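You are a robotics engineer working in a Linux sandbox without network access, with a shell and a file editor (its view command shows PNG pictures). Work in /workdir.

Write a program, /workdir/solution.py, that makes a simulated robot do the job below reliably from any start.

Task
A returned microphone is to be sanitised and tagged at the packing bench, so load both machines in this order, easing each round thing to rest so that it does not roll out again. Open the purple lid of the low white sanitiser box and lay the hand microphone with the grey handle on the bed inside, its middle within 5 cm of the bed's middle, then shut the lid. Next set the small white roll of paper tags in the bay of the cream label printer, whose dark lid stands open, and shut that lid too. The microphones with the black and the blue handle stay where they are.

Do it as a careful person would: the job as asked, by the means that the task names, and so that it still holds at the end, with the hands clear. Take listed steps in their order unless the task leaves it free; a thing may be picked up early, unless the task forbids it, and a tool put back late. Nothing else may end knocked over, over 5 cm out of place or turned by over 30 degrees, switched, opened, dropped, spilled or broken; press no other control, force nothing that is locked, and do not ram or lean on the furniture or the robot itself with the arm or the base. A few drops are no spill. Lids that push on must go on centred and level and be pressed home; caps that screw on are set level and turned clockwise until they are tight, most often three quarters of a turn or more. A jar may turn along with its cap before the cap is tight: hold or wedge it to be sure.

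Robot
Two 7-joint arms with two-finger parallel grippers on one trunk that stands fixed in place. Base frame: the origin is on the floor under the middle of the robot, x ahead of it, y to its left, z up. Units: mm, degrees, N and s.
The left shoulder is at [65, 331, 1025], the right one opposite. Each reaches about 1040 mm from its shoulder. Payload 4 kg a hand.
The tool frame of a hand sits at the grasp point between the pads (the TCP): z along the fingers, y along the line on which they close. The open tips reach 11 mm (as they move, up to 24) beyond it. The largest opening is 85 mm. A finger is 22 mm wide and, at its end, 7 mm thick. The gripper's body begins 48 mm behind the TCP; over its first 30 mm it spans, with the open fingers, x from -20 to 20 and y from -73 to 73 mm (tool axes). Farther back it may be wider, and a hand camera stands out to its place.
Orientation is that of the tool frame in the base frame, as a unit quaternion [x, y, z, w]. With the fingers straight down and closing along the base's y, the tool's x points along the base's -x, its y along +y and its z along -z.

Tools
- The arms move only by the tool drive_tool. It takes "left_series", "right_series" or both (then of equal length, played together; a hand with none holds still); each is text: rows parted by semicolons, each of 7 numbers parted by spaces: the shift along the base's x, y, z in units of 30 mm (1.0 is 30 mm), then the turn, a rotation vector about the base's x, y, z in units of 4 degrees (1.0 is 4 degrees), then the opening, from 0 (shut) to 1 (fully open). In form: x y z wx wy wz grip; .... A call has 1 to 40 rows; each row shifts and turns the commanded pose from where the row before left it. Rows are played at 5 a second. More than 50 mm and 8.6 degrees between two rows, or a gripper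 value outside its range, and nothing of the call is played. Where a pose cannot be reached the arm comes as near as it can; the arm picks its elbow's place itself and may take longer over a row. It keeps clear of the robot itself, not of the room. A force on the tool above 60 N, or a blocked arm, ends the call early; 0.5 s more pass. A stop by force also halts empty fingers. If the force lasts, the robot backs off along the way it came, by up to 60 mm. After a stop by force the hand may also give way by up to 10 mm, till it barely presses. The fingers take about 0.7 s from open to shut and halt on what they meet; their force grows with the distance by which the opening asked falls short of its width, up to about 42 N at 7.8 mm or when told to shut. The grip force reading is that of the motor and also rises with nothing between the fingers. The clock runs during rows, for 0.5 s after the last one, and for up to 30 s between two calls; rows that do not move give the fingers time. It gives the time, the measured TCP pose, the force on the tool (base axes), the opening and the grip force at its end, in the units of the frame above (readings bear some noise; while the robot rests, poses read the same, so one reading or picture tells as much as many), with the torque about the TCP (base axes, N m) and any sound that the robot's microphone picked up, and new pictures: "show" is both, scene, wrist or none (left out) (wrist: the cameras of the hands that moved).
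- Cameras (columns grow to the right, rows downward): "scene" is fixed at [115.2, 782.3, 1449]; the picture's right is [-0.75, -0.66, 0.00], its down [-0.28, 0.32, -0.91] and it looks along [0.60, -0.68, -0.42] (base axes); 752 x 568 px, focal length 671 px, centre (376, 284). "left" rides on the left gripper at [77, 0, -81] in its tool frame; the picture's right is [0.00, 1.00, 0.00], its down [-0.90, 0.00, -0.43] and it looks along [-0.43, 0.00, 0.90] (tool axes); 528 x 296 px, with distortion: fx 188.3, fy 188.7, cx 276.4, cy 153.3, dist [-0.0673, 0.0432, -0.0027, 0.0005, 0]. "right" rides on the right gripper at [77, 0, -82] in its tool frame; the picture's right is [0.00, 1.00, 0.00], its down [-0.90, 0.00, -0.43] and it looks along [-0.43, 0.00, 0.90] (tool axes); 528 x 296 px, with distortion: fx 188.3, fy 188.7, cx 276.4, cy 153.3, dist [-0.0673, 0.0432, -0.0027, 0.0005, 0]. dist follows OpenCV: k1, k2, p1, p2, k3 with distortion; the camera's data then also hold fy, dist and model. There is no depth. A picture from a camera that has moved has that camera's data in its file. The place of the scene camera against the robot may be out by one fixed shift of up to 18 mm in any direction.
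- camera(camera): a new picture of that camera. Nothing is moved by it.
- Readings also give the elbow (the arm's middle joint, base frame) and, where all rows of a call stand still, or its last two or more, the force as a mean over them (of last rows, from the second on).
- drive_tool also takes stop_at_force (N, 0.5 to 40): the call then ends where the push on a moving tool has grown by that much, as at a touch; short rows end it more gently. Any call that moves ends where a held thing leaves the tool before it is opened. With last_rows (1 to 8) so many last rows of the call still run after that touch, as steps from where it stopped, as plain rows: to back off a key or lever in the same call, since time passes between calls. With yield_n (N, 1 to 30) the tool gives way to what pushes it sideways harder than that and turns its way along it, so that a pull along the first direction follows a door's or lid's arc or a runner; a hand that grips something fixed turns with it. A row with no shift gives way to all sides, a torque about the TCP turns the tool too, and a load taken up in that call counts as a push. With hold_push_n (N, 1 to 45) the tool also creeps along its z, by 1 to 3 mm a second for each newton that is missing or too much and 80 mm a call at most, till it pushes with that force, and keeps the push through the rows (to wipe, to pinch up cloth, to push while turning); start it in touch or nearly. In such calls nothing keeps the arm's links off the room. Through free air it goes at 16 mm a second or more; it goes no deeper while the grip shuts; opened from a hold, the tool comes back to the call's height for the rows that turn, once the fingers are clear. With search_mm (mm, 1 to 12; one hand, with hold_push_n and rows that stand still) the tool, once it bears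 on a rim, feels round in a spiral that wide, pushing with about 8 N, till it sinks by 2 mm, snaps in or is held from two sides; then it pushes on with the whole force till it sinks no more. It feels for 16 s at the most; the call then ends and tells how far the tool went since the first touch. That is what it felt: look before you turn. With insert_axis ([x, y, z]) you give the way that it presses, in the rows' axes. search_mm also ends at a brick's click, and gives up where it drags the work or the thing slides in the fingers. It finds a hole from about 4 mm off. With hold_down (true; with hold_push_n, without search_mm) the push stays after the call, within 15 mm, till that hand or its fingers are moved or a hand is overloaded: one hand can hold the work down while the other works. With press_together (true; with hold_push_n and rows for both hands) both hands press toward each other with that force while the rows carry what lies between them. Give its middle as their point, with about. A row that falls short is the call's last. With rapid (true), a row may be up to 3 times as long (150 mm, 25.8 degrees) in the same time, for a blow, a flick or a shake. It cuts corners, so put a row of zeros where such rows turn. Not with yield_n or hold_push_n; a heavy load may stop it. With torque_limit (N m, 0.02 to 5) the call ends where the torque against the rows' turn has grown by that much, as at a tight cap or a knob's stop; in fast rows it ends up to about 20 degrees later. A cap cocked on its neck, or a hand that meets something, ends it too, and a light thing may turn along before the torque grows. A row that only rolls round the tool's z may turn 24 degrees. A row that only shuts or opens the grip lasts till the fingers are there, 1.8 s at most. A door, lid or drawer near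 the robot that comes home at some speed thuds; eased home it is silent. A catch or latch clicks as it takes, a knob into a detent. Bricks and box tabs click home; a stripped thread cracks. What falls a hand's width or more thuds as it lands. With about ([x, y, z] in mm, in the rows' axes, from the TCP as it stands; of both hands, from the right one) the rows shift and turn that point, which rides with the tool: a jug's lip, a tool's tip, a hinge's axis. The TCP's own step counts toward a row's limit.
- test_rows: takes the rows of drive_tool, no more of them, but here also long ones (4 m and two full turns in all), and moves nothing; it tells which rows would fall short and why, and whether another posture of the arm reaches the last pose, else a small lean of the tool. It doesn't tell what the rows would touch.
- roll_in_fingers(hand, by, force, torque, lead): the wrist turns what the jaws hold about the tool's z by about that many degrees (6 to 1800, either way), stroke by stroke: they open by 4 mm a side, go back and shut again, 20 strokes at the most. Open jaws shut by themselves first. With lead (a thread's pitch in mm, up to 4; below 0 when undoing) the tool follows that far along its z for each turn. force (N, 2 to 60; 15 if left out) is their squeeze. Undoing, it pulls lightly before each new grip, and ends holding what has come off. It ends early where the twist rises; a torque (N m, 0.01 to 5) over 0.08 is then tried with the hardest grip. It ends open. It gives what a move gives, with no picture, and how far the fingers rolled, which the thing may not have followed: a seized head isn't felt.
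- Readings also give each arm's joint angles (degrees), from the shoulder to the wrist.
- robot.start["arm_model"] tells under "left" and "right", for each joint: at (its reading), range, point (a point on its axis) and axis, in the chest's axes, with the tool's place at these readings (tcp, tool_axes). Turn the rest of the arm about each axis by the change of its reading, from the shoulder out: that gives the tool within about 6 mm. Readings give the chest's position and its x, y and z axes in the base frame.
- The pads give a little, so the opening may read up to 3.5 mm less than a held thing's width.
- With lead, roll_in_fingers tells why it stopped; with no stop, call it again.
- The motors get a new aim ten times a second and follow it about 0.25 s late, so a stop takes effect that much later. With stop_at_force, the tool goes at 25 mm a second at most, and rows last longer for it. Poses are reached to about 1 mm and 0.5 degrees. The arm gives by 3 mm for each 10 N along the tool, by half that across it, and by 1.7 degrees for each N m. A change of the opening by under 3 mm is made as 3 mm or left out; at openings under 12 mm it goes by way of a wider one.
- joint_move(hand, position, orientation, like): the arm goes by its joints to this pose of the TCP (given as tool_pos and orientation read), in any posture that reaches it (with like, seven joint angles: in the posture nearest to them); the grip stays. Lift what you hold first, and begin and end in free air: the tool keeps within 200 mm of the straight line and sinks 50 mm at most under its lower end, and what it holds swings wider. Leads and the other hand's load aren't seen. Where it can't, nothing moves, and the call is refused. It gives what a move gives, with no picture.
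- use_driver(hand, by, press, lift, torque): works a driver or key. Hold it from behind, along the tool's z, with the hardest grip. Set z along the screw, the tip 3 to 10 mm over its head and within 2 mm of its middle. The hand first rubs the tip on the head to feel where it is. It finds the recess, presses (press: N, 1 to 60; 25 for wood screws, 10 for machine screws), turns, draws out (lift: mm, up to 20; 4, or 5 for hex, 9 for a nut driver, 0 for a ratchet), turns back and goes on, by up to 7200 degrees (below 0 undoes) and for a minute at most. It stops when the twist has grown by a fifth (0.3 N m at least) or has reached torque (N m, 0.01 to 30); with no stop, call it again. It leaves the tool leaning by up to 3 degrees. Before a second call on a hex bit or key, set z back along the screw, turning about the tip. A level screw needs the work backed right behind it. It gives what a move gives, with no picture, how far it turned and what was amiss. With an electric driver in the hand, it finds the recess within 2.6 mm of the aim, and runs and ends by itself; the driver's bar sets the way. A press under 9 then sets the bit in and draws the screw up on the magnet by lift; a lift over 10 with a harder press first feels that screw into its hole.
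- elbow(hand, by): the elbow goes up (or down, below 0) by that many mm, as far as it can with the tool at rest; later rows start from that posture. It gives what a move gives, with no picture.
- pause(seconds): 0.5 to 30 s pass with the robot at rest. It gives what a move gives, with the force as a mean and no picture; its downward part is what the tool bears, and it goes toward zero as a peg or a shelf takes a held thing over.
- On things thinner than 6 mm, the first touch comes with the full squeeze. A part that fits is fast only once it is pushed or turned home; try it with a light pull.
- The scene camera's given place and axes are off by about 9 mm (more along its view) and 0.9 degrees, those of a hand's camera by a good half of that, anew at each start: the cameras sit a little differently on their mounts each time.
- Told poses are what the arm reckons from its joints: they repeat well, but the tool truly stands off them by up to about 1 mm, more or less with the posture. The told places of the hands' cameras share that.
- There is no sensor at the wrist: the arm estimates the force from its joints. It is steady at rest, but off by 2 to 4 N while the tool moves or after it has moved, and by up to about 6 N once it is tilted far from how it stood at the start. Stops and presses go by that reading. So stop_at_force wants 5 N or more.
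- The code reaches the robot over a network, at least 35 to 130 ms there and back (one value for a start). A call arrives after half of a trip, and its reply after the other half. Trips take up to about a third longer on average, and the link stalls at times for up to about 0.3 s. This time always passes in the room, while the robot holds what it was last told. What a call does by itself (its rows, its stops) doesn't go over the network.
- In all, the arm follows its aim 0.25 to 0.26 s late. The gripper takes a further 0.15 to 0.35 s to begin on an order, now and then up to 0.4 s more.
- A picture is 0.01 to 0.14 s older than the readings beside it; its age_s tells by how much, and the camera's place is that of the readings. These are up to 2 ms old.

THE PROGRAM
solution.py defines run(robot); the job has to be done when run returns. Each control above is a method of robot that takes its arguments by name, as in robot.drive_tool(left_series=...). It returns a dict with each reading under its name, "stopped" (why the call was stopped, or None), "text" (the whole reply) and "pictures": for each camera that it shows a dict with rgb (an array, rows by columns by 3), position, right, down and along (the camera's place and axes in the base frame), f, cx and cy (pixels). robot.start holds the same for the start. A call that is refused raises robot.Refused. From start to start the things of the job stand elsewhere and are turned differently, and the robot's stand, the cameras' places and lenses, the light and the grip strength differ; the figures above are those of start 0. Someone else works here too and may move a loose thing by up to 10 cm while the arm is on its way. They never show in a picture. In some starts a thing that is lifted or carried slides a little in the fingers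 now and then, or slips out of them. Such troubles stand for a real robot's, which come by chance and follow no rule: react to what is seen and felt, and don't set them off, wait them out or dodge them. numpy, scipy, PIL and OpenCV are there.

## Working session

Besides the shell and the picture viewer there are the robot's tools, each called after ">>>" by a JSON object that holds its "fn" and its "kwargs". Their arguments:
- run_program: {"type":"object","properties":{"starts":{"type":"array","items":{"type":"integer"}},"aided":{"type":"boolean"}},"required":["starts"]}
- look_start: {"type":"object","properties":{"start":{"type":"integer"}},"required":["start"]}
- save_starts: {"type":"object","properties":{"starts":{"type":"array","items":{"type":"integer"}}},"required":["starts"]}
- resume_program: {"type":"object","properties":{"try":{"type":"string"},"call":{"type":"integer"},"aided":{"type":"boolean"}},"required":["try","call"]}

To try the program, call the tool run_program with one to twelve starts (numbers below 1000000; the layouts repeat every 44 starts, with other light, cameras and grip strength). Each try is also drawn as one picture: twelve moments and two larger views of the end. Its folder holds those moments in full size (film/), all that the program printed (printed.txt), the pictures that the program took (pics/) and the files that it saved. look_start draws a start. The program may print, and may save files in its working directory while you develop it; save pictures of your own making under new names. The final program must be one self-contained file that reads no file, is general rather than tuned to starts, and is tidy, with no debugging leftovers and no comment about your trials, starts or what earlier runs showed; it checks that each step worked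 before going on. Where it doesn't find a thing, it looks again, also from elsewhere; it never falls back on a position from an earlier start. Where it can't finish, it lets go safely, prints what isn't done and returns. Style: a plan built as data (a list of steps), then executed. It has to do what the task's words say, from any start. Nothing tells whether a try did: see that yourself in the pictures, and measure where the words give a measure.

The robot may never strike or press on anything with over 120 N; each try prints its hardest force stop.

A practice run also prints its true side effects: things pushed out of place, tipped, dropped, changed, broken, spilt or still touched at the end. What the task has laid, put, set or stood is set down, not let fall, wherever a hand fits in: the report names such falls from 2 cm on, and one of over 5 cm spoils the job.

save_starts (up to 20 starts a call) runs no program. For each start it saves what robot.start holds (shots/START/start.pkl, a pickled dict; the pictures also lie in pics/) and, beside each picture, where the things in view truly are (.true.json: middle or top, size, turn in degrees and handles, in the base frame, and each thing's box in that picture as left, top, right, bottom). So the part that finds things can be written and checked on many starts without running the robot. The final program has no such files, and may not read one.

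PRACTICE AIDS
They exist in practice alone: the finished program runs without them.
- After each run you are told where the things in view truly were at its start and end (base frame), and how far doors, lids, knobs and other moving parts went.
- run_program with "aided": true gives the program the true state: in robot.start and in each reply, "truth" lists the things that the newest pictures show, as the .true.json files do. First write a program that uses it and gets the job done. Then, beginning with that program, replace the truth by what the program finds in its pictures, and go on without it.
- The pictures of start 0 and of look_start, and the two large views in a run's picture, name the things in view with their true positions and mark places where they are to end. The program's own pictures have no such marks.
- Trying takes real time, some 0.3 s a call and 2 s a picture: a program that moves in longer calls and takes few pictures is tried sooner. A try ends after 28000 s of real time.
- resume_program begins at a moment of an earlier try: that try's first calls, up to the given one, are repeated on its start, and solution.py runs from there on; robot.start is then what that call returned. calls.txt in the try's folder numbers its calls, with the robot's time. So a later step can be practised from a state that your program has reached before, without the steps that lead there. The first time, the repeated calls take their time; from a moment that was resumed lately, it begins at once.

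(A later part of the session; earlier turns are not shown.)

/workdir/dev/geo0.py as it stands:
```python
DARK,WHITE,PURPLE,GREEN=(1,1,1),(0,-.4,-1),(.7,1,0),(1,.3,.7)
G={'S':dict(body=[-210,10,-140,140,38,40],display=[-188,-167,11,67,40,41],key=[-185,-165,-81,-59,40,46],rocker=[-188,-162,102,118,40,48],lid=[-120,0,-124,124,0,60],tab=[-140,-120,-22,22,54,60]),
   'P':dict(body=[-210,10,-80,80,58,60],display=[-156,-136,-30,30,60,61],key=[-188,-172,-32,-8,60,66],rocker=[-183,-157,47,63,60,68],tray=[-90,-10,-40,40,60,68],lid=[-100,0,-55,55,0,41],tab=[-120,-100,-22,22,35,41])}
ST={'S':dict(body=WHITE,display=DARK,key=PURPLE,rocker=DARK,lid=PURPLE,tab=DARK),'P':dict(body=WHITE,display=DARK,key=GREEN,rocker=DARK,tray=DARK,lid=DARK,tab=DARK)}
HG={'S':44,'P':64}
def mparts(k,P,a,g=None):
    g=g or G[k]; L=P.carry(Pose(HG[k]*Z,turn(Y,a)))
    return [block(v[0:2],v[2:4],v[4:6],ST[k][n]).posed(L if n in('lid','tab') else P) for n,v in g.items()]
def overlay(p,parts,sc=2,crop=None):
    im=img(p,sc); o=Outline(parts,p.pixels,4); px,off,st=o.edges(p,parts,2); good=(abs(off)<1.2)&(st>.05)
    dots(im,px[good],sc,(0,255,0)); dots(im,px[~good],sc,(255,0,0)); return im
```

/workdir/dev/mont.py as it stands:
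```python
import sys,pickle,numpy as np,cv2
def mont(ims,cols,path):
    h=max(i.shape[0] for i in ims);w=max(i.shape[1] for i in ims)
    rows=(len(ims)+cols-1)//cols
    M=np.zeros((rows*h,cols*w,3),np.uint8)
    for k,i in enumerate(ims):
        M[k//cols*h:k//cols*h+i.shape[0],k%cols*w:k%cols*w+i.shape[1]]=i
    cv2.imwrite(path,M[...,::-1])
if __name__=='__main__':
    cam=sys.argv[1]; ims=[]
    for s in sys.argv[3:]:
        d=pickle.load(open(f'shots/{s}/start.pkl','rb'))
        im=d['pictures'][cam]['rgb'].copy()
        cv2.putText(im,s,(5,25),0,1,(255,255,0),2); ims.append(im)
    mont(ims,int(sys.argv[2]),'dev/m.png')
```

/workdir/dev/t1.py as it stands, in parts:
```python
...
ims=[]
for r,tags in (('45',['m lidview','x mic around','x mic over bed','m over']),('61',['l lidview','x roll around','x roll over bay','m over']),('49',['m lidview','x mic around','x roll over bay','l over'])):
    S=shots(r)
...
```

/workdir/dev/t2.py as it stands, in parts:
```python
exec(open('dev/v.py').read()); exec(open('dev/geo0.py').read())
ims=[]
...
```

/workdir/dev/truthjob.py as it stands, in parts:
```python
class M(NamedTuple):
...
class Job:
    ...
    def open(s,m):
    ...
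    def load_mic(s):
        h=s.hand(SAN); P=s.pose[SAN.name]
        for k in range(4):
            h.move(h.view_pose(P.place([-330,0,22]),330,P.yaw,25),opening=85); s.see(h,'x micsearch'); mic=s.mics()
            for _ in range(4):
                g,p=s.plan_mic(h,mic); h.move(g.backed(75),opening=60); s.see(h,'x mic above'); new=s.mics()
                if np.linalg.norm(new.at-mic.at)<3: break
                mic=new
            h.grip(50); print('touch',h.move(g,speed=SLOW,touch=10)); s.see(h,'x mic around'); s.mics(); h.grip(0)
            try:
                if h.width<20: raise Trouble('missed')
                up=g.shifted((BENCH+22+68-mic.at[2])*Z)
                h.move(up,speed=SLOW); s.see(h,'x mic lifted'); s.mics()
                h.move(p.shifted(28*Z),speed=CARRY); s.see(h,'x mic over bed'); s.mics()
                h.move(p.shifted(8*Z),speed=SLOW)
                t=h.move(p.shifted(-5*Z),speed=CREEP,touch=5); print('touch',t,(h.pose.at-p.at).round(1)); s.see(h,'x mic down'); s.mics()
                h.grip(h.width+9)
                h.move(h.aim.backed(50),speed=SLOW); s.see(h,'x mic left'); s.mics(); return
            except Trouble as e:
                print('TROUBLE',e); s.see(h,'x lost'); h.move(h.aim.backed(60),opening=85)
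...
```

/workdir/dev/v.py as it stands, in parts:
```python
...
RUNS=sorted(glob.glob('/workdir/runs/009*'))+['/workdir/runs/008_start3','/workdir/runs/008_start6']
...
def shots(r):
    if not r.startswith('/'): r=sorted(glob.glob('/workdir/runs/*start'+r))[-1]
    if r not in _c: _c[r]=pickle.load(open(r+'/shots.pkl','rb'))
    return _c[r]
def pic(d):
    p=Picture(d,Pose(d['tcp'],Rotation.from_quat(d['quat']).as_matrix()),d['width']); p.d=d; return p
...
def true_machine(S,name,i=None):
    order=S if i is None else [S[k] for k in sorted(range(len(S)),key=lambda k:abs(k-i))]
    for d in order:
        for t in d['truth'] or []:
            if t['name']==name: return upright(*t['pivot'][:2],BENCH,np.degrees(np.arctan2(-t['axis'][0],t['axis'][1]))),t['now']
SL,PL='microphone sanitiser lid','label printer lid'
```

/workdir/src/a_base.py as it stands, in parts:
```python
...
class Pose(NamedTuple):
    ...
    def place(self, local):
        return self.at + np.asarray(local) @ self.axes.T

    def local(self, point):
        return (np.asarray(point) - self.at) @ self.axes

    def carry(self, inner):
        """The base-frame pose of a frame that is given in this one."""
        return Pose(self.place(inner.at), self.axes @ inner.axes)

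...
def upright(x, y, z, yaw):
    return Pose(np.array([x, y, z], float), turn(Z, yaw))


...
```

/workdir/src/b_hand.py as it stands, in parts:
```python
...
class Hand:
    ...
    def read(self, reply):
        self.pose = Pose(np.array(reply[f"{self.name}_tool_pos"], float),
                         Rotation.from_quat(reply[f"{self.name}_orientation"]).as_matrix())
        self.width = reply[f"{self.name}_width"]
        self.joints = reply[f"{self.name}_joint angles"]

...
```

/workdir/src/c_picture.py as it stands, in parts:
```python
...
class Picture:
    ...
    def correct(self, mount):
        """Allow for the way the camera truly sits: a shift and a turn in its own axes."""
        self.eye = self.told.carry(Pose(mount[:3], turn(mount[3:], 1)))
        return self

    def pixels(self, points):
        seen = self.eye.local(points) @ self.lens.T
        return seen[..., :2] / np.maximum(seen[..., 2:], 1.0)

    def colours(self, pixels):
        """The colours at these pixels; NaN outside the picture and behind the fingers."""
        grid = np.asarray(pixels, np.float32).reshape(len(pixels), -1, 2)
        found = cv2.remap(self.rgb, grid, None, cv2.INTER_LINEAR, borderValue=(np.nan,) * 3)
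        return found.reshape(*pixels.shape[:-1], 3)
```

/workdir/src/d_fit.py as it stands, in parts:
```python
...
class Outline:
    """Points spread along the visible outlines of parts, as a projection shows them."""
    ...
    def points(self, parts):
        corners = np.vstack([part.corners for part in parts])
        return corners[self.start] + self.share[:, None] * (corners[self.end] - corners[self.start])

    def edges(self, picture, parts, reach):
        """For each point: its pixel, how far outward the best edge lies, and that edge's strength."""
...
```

View /workdir/dev/m.png

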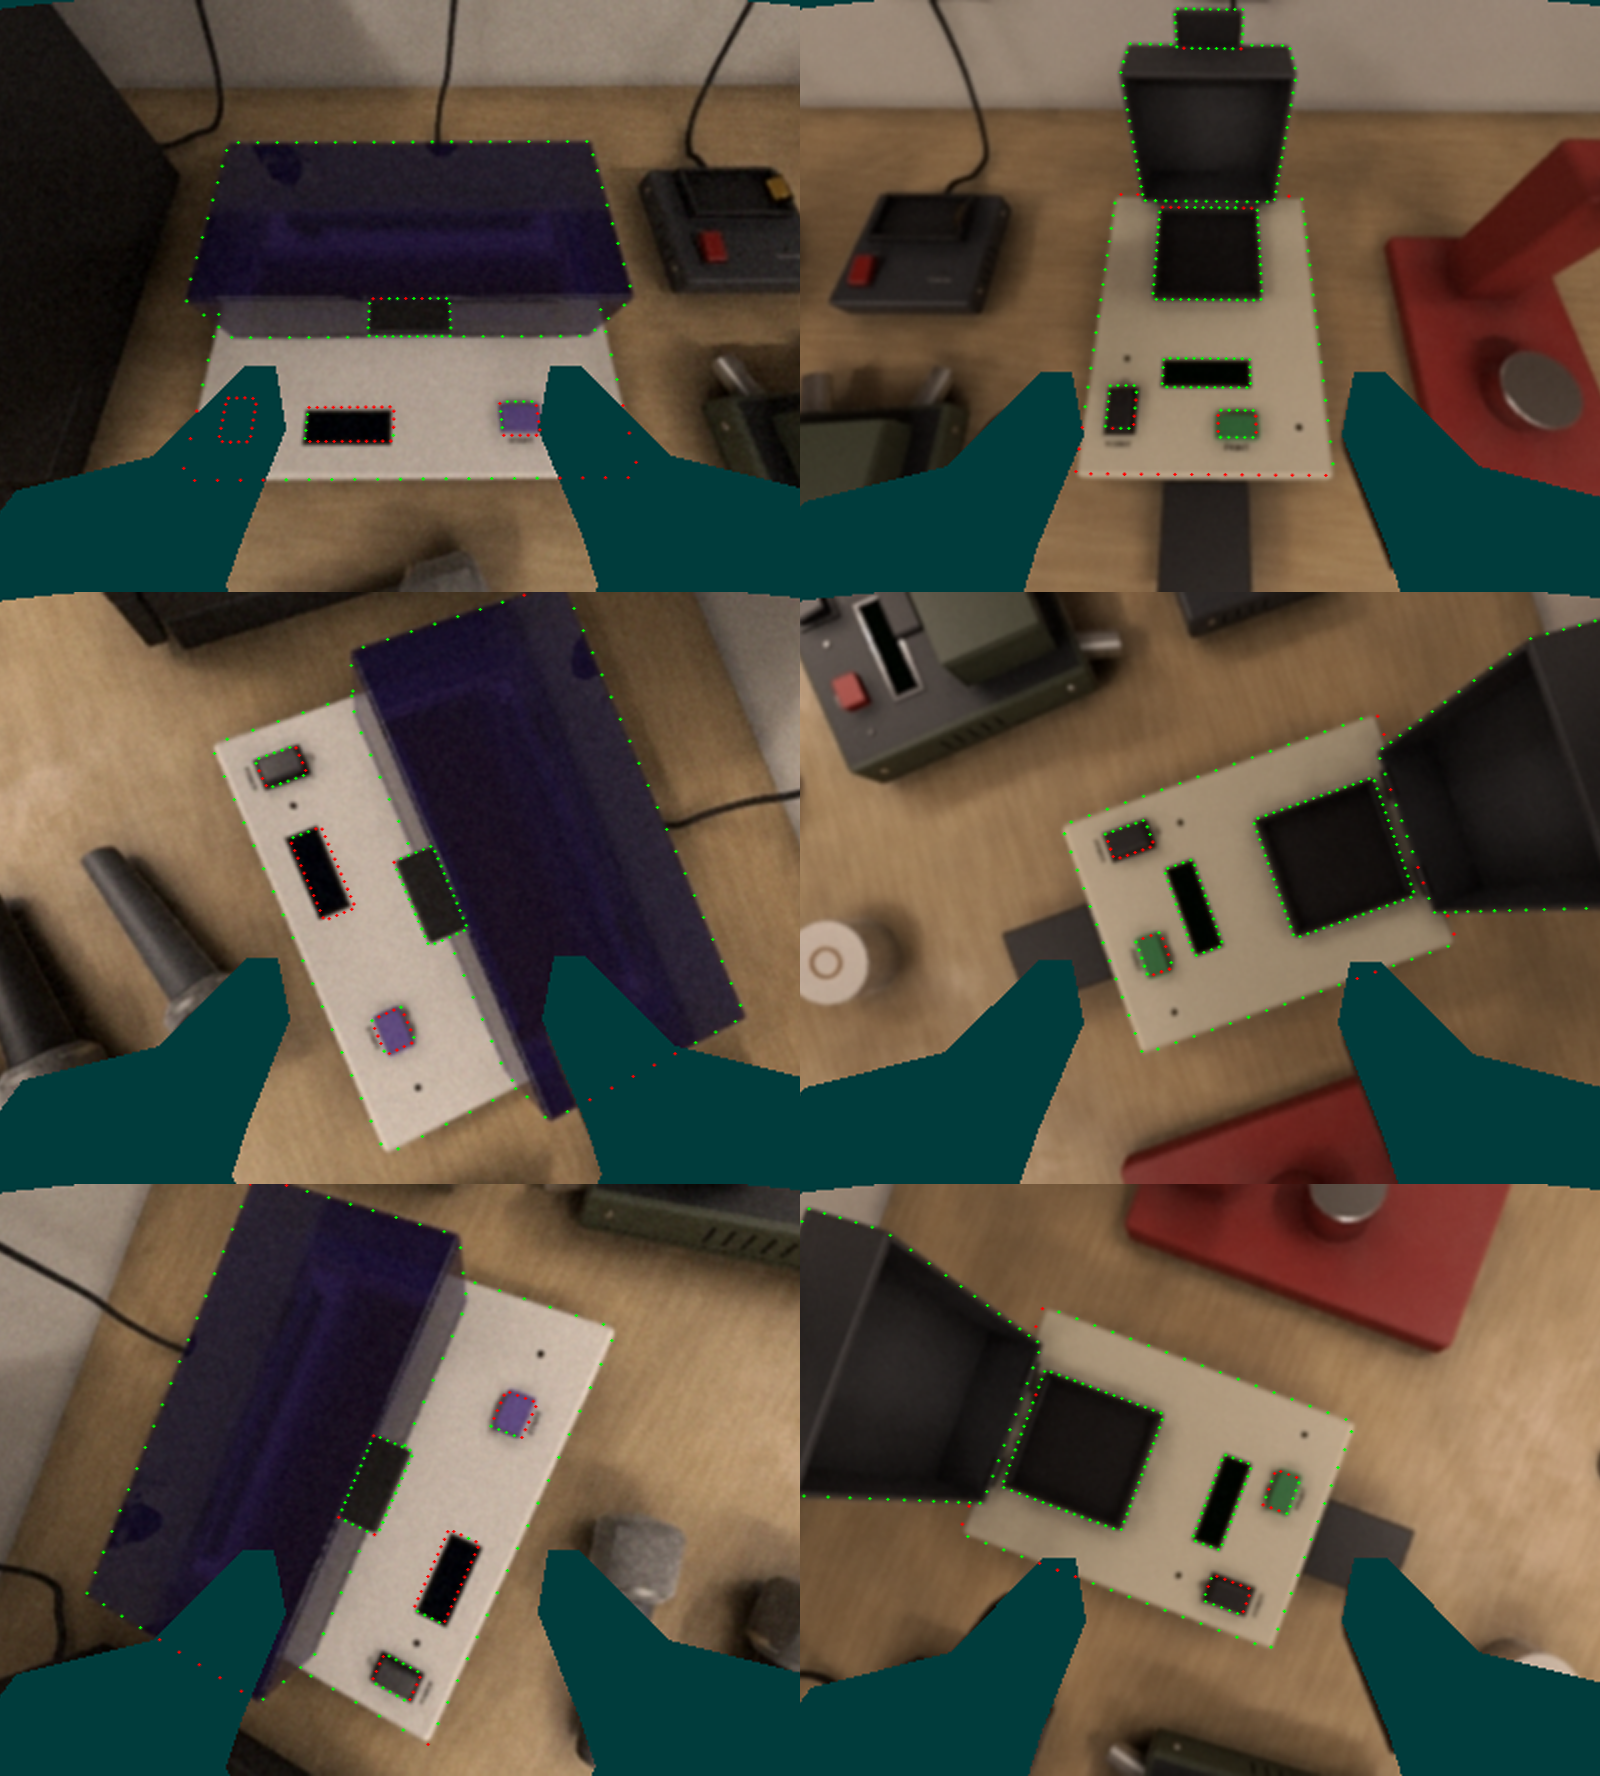

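```bash
cd /workdir; cat > dev/geo1.py <<'E'
exec(open('dev/v.py').read()); exec(open('dev/geo0.py').read())
from scipy.sparse import lil_matrix
items=[];cams={}
for r in RUNS:
    S=shots(r)
    for i,d in enumerate(S):
        t=d['tag'].split()
        if len(t)>1 and t[1] in('view','lidview'):
            k='S' if t[0]=='m' else 'P'; P,a=true_machine(S,SL if k=='S' else PL,i)
            items.append([pic(d),k,P,a,cams.setdefault((r,d['cam']),len(cams))])
print(len(items),len(cams))
keys=[(k,n) for k in G for n in G[k]]
g0=np.array([G[k][n] for k,n in keys],float); g=g0.copy(); M=np.zeros((len(cams),6))
gs=np.ones_like(g)*5
for j,(k,n) in enumerate(keys):
    if n in('display','key','rocker','tray'): gs[j,4]=.1
    if n=='body': gs[j,4:]=1
def geo(g,k): return {n:g[j] for j,(kk,n) in enumerate(keys) if kk==k}
for reach in(8,6,4,3,2,2):
    ms=[]
    for p,k,P,a,c in items:
        p.correct(M[c]); parts=mparts(k,P,a,geo(g,k)); o=Outline(parts,p.pixels,4); px,off,st=o.edges(p,parts,reach); st=np.nan_to_num(st)
        ms.append((o,px+off[:,None]*o.outward,st/(st+.08)))
    def res1(j,g,m):
        p,k,P,a,c=items[j]; o,e,w=ms[j]; p.correct(m)
        return w*((p.pixels(o.points(mparts(k,P,a,geo(g,k))))-e)*o.outward).sum(1)
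    n=g.size+M.size
    for it in range(3):
        H=np.diag(np.r_[1/gs.ravel()**2,np.tile(1/np.array([3,3,3,.3,.3,.3])**2,len(cams))]*4); b=H@np.r_[(g-g0).ravel(),M.ravel()]; tot=[]
        for j,(p,k,P,a,c) in enumerate(items):
            r0=res1(j,g,M[c]); idx=[q*6+u for q,(kk,_) in enumerate(keys) if kk==k for u in range(6)]; J=[]
            for q in idx:
                gg=g.copy(); gg.ravel()[q]+=.01; J.append((res1(j,gg,M[c])-r0)/.01)
            for u in range(6):
                m=M[c].copy(); m[u]+=.01; J.append((res1(j,g,m)-r0)/.01)
            J=np.array(J).T; idx+= [g.size+c*6+u for u in range(6)]; w=1/(1+(r0*4/reach)**2)
            H[np.ix_(idx,idx)]+=J.T@(J*w[:,None]); b[idx]+=J.T@(w*r0); tot+=list(r0[r0!=0])
        dx=-np.linalg.solve(H,b); g+=dx[:g.size].reshape(g.shape); M+=dx[g.size:].reshape(M.shape)
    print(reach,np.median(np.abs(tot)))
for kk,v in zip(keys,g): print(kk,v)
np.set_printoptions(precision=2)
for kk,c in cams.items(): print(kk[0][-10:],kk[1],M[c])
print(M.mean(0),M.std(0))
pickle.dump({k:M[c] for k,c in cams.items()},open('dev/mounts.pkl','wb'))
E
time python3 dev/geo1.py
```

```text
128 14
8 0.3965744916109489
6 0.2721964973870802
4 0.2709205557129456
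3 0.2679166366794937
2 0.26335279368247705
2 0.26092164265459633
('S', 'body') [-209.6    8.3 -138.5  138.4   37.7   38.9]
('S', 'display') [-189.7 -169.    12.4   66.9   40.    42.2]
('S', 'key') [-182.8 -163.   -82.4  -57.    40.    43.7]
('S', 'rocker') [-189.8 -159.3   99.6  118.5   40.    44.5]
('S', 'lid') [-119.5   -1.1 -123.7  123.6   -1.8   59.4]
('S', 'tab') [-140.2 -120.2  -21.7   21.3   57.    59.2]
('P', 'body') [-209.7    7.5  -78.8   78.8   57.8   58.5]
('P', 'display') [-153.7 -135.   -30.    29.8   60.    60.5]
('P', 'key') [-186.8 -168.9  -34.    -6.    60.    62.8]
('P', 'rocker') [-184.3 -154.3   44.5   64.5   60.    62.5]
('P', 'tray') [-89.1  -9.8 -39.6  39.5  60.   66.3]
('P', 'lid') [-98.8  -1.3 -54.3  53.9  -2.   40.3]
('P', 'tab') [-118.3  -99.8  -21.6   21.1   35.3   40.5]
09_start45 left [ 2.37 -2.85  8.66  0.05  0.14  0.32]
09_start45 right [ 1.7  -4.61 -2.54  0.46 -0.18  0.25]
09_start48 right [ 3.52  6.   -1.11 -0.58  0.75 -0.41]
09_start49 left [ 2.11 -0.63 -1.    0.12  0.08 -0.17]
09_start52 left [ 1.04  2.04 -6.53 -0.18 -0.41  0.04]
09_start56 left [ 4.13 -1.81  4.41 -0.12  0.46  0.07]
09_start56 right [ 3.91 -5.47  6.94  0.08 -0.28  0.08]
09_start61 right [ 2.52 -1.13  4.53  0.19  0.07 -0.52]
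09_start77 left [-1.98 -1.5  -4.41 -0.22 -0.13 -0.23]
09_start77 right [-2.89 -2.82 -2.77 -0.03 -0.21 -0.17]
09_start79 left [ 4.53  2.65 -9.19 -0.01  0.22 -0.01]
09_start79 right [ 3.64 -0.87  5.    0.03  0.14  0.55]
008_start3 right [-1.25  4.6   5.89 -0.45 -0.44  0.22]
008_start6 left [  3.18   4.56 -10.31   0.02   0.08  -0.42]
[ 1.9  -0.13 -0.17 -0.05  0.02 -0.03] [2.28 3.42 5.93 0.25 0.32 0.3 ]
real	0m24.429s
user	0m36.919s
sys	0m0.975s
```

```bash
cd /workdir; cat >> dev/v.py <<'E'
MOUNTS=pickle.load(open('/workdir/dev/mounts.pkl','rb'))
def cpic(r,d):
    if not r.startswith('/'): r=sorted(glob.glob('/workdir/runs/*start'+r))[-1]
    return pic(d).correct(MOUNTS[r,d['cam']])
def true_mics(S,d):
    P,_=true_machine(S,SL); out={}
    for t in d['truth'] or []:
        if t['name']=='hand microphone':
            l=P.local(t['centre']); k='blue' if np.hypot(l[0]+450,l[1]-21)<8 else 'black' if np.hypot(l[0]+380,l[1]-31)<8 else 'grey'
            out[k]=upright(*t['centre'],t['yaw'])
    return out
def true_roll(d):
    for t in d['truth'] or []:
        if t['name']=='tag roll': return np.array(t['centre']),t['tilt']
def ortho(p,P,xs,ys,sc):
    g=np.stack(np.meshgrid(np.arange(*xs,1/sc),np.arange(*ys,1/sc),[0.]),-1)[:,:,0]
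    return np.nan_to_num(p.colours(p.pixels(P.place(g)))-12).clip(0,255).astype(np.uint8)
E
cat > dev/t3.py <<'E'
exec(open('dev/v.py').read())
ims=[]
for r in RUNS:
    S=shots(r); d=[d for d in S if d['tag']=='x mic above'][-1]; p=cpic(r,d); m=true_mics(S,d)['grey']
    im=ortho(p,m,(-100,100),(-40,40),4); im=(255*(im/255.)**.7).astype(np.uint8)
    for x in range(-100,100,10):
        for y in range(-30,31,10): cv2.circle(im,((x+100)*4,(y+40)*4),1,(0,255,0),-1)
    cv2.putText(im,r[-7:]+' eye '+str(m.local(p.eye.at)),(5,20),0,.6,(255,255,0),2); ims.append(im)
mont(ims,2,'dev/m.png')
E
python3 dev/t3.py
```

```text
(no output)
```

View /workdir/dev/m.png

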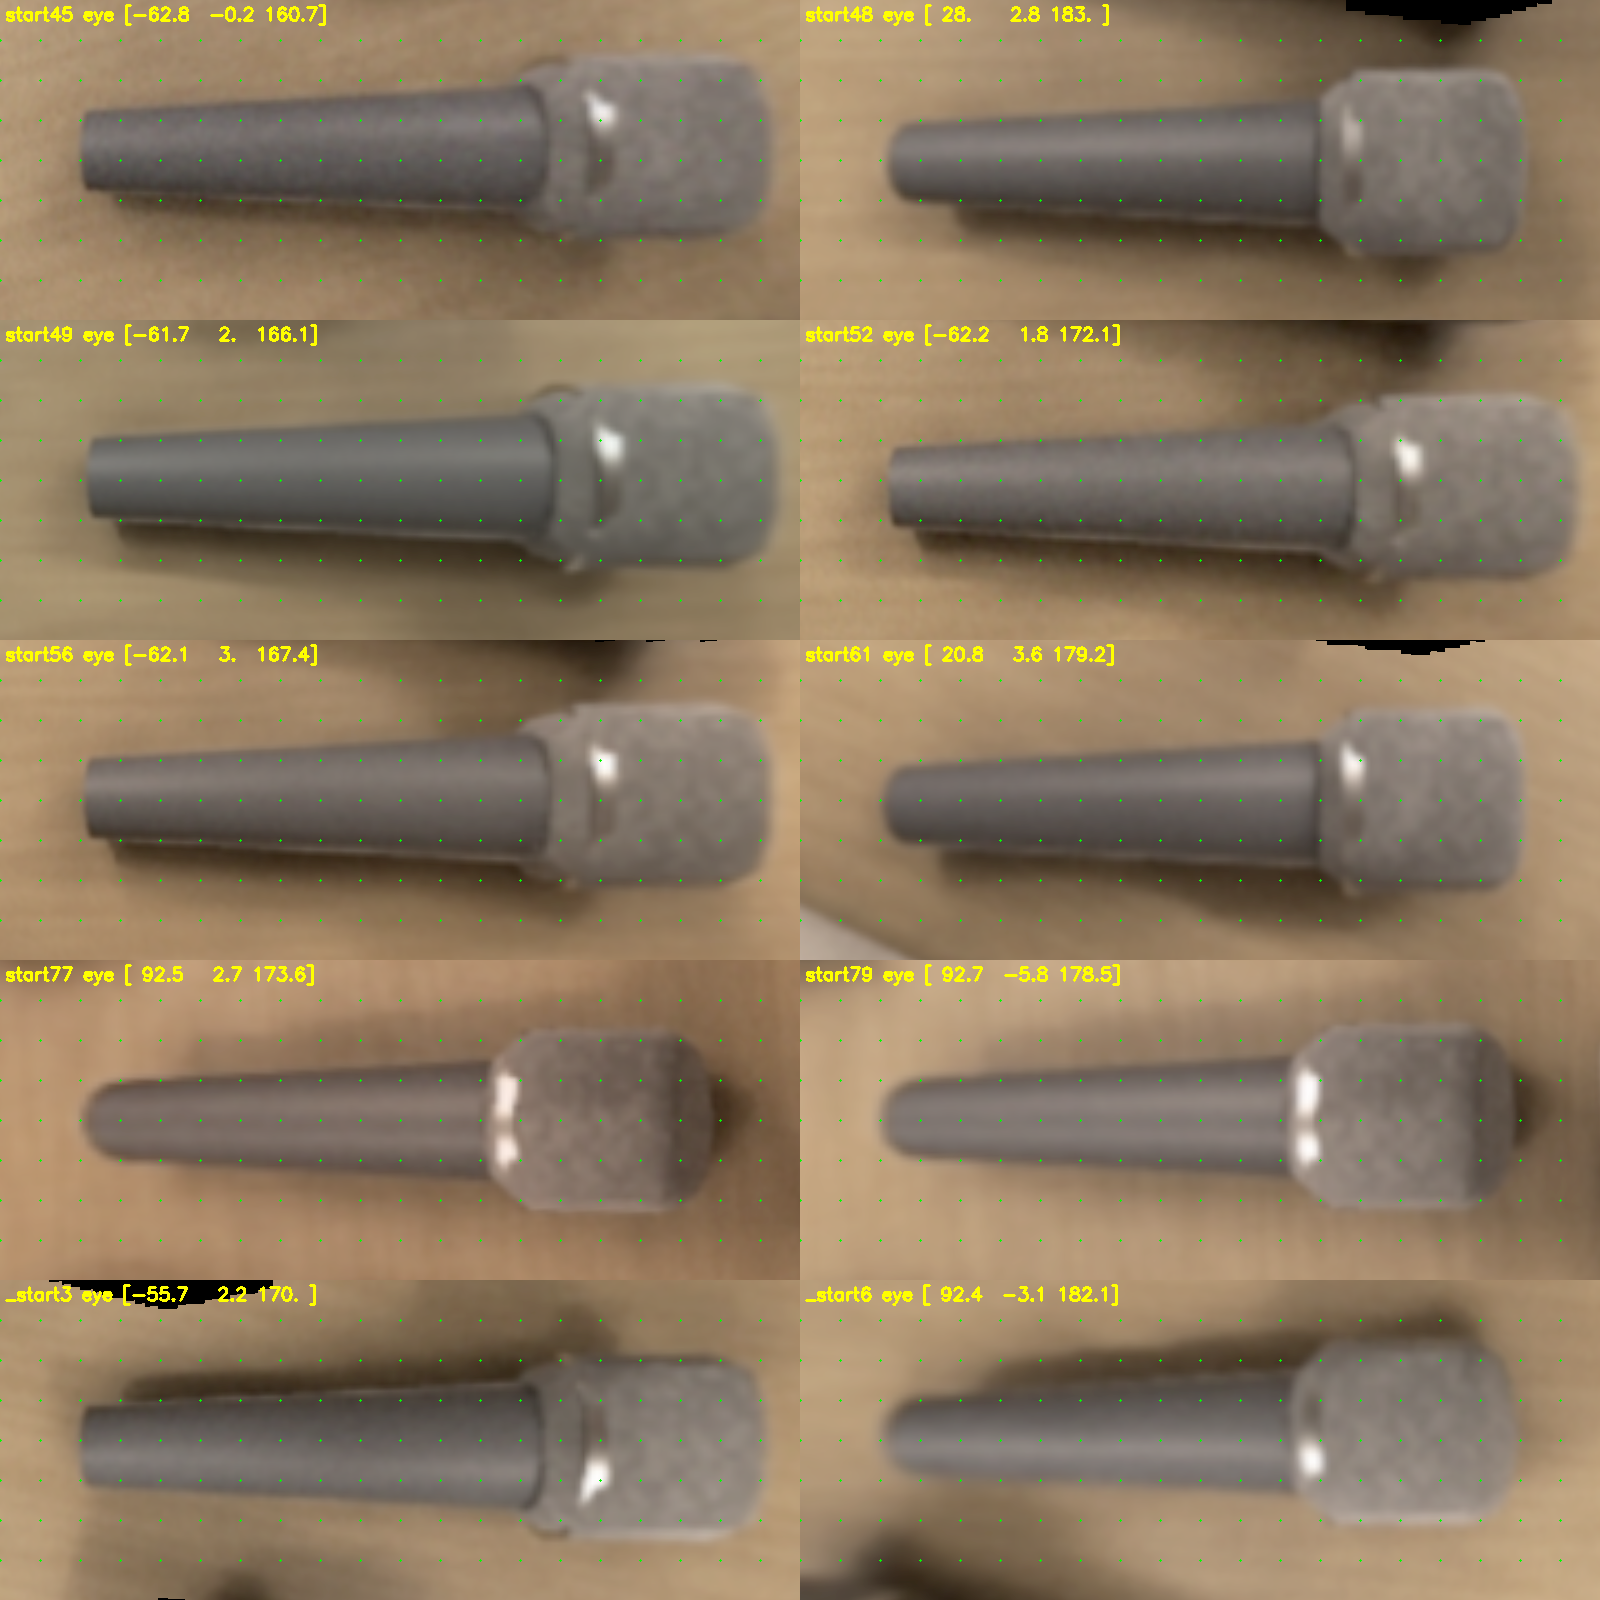

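```bash
cd /workdir; cat > dev/t4.py <<'E'
exec(open('dev/v.py').read())
ims=[]
for r in RUNS[:8]:
    S=shots(r); i=[i for i,d in enumerate(S) if d['tag']=='x mic left'][-1]
    for d in (S[i],S[i+1],[d for d in S[i+2:] if d['tag']=='m lidview'][0]):
        p=cpic(r,d); P,_=true_machine(S,SL); m=P.carry(upright(-60,0,62,-90))
        im=ortho(p,m,(-130,130),(-50,50),2.4)[::-1].copy(); im=(255*(im/255.)**.7).astype(np.uint8)
        cv2.putText(im,r[-7:]+d['tag'],(5,20),0,.6,(255,255,0),2); ims.append(im)
mont(ims,3,'dev/m.png')
E
python3 dev/t4.py
```

```text
(no output)
```

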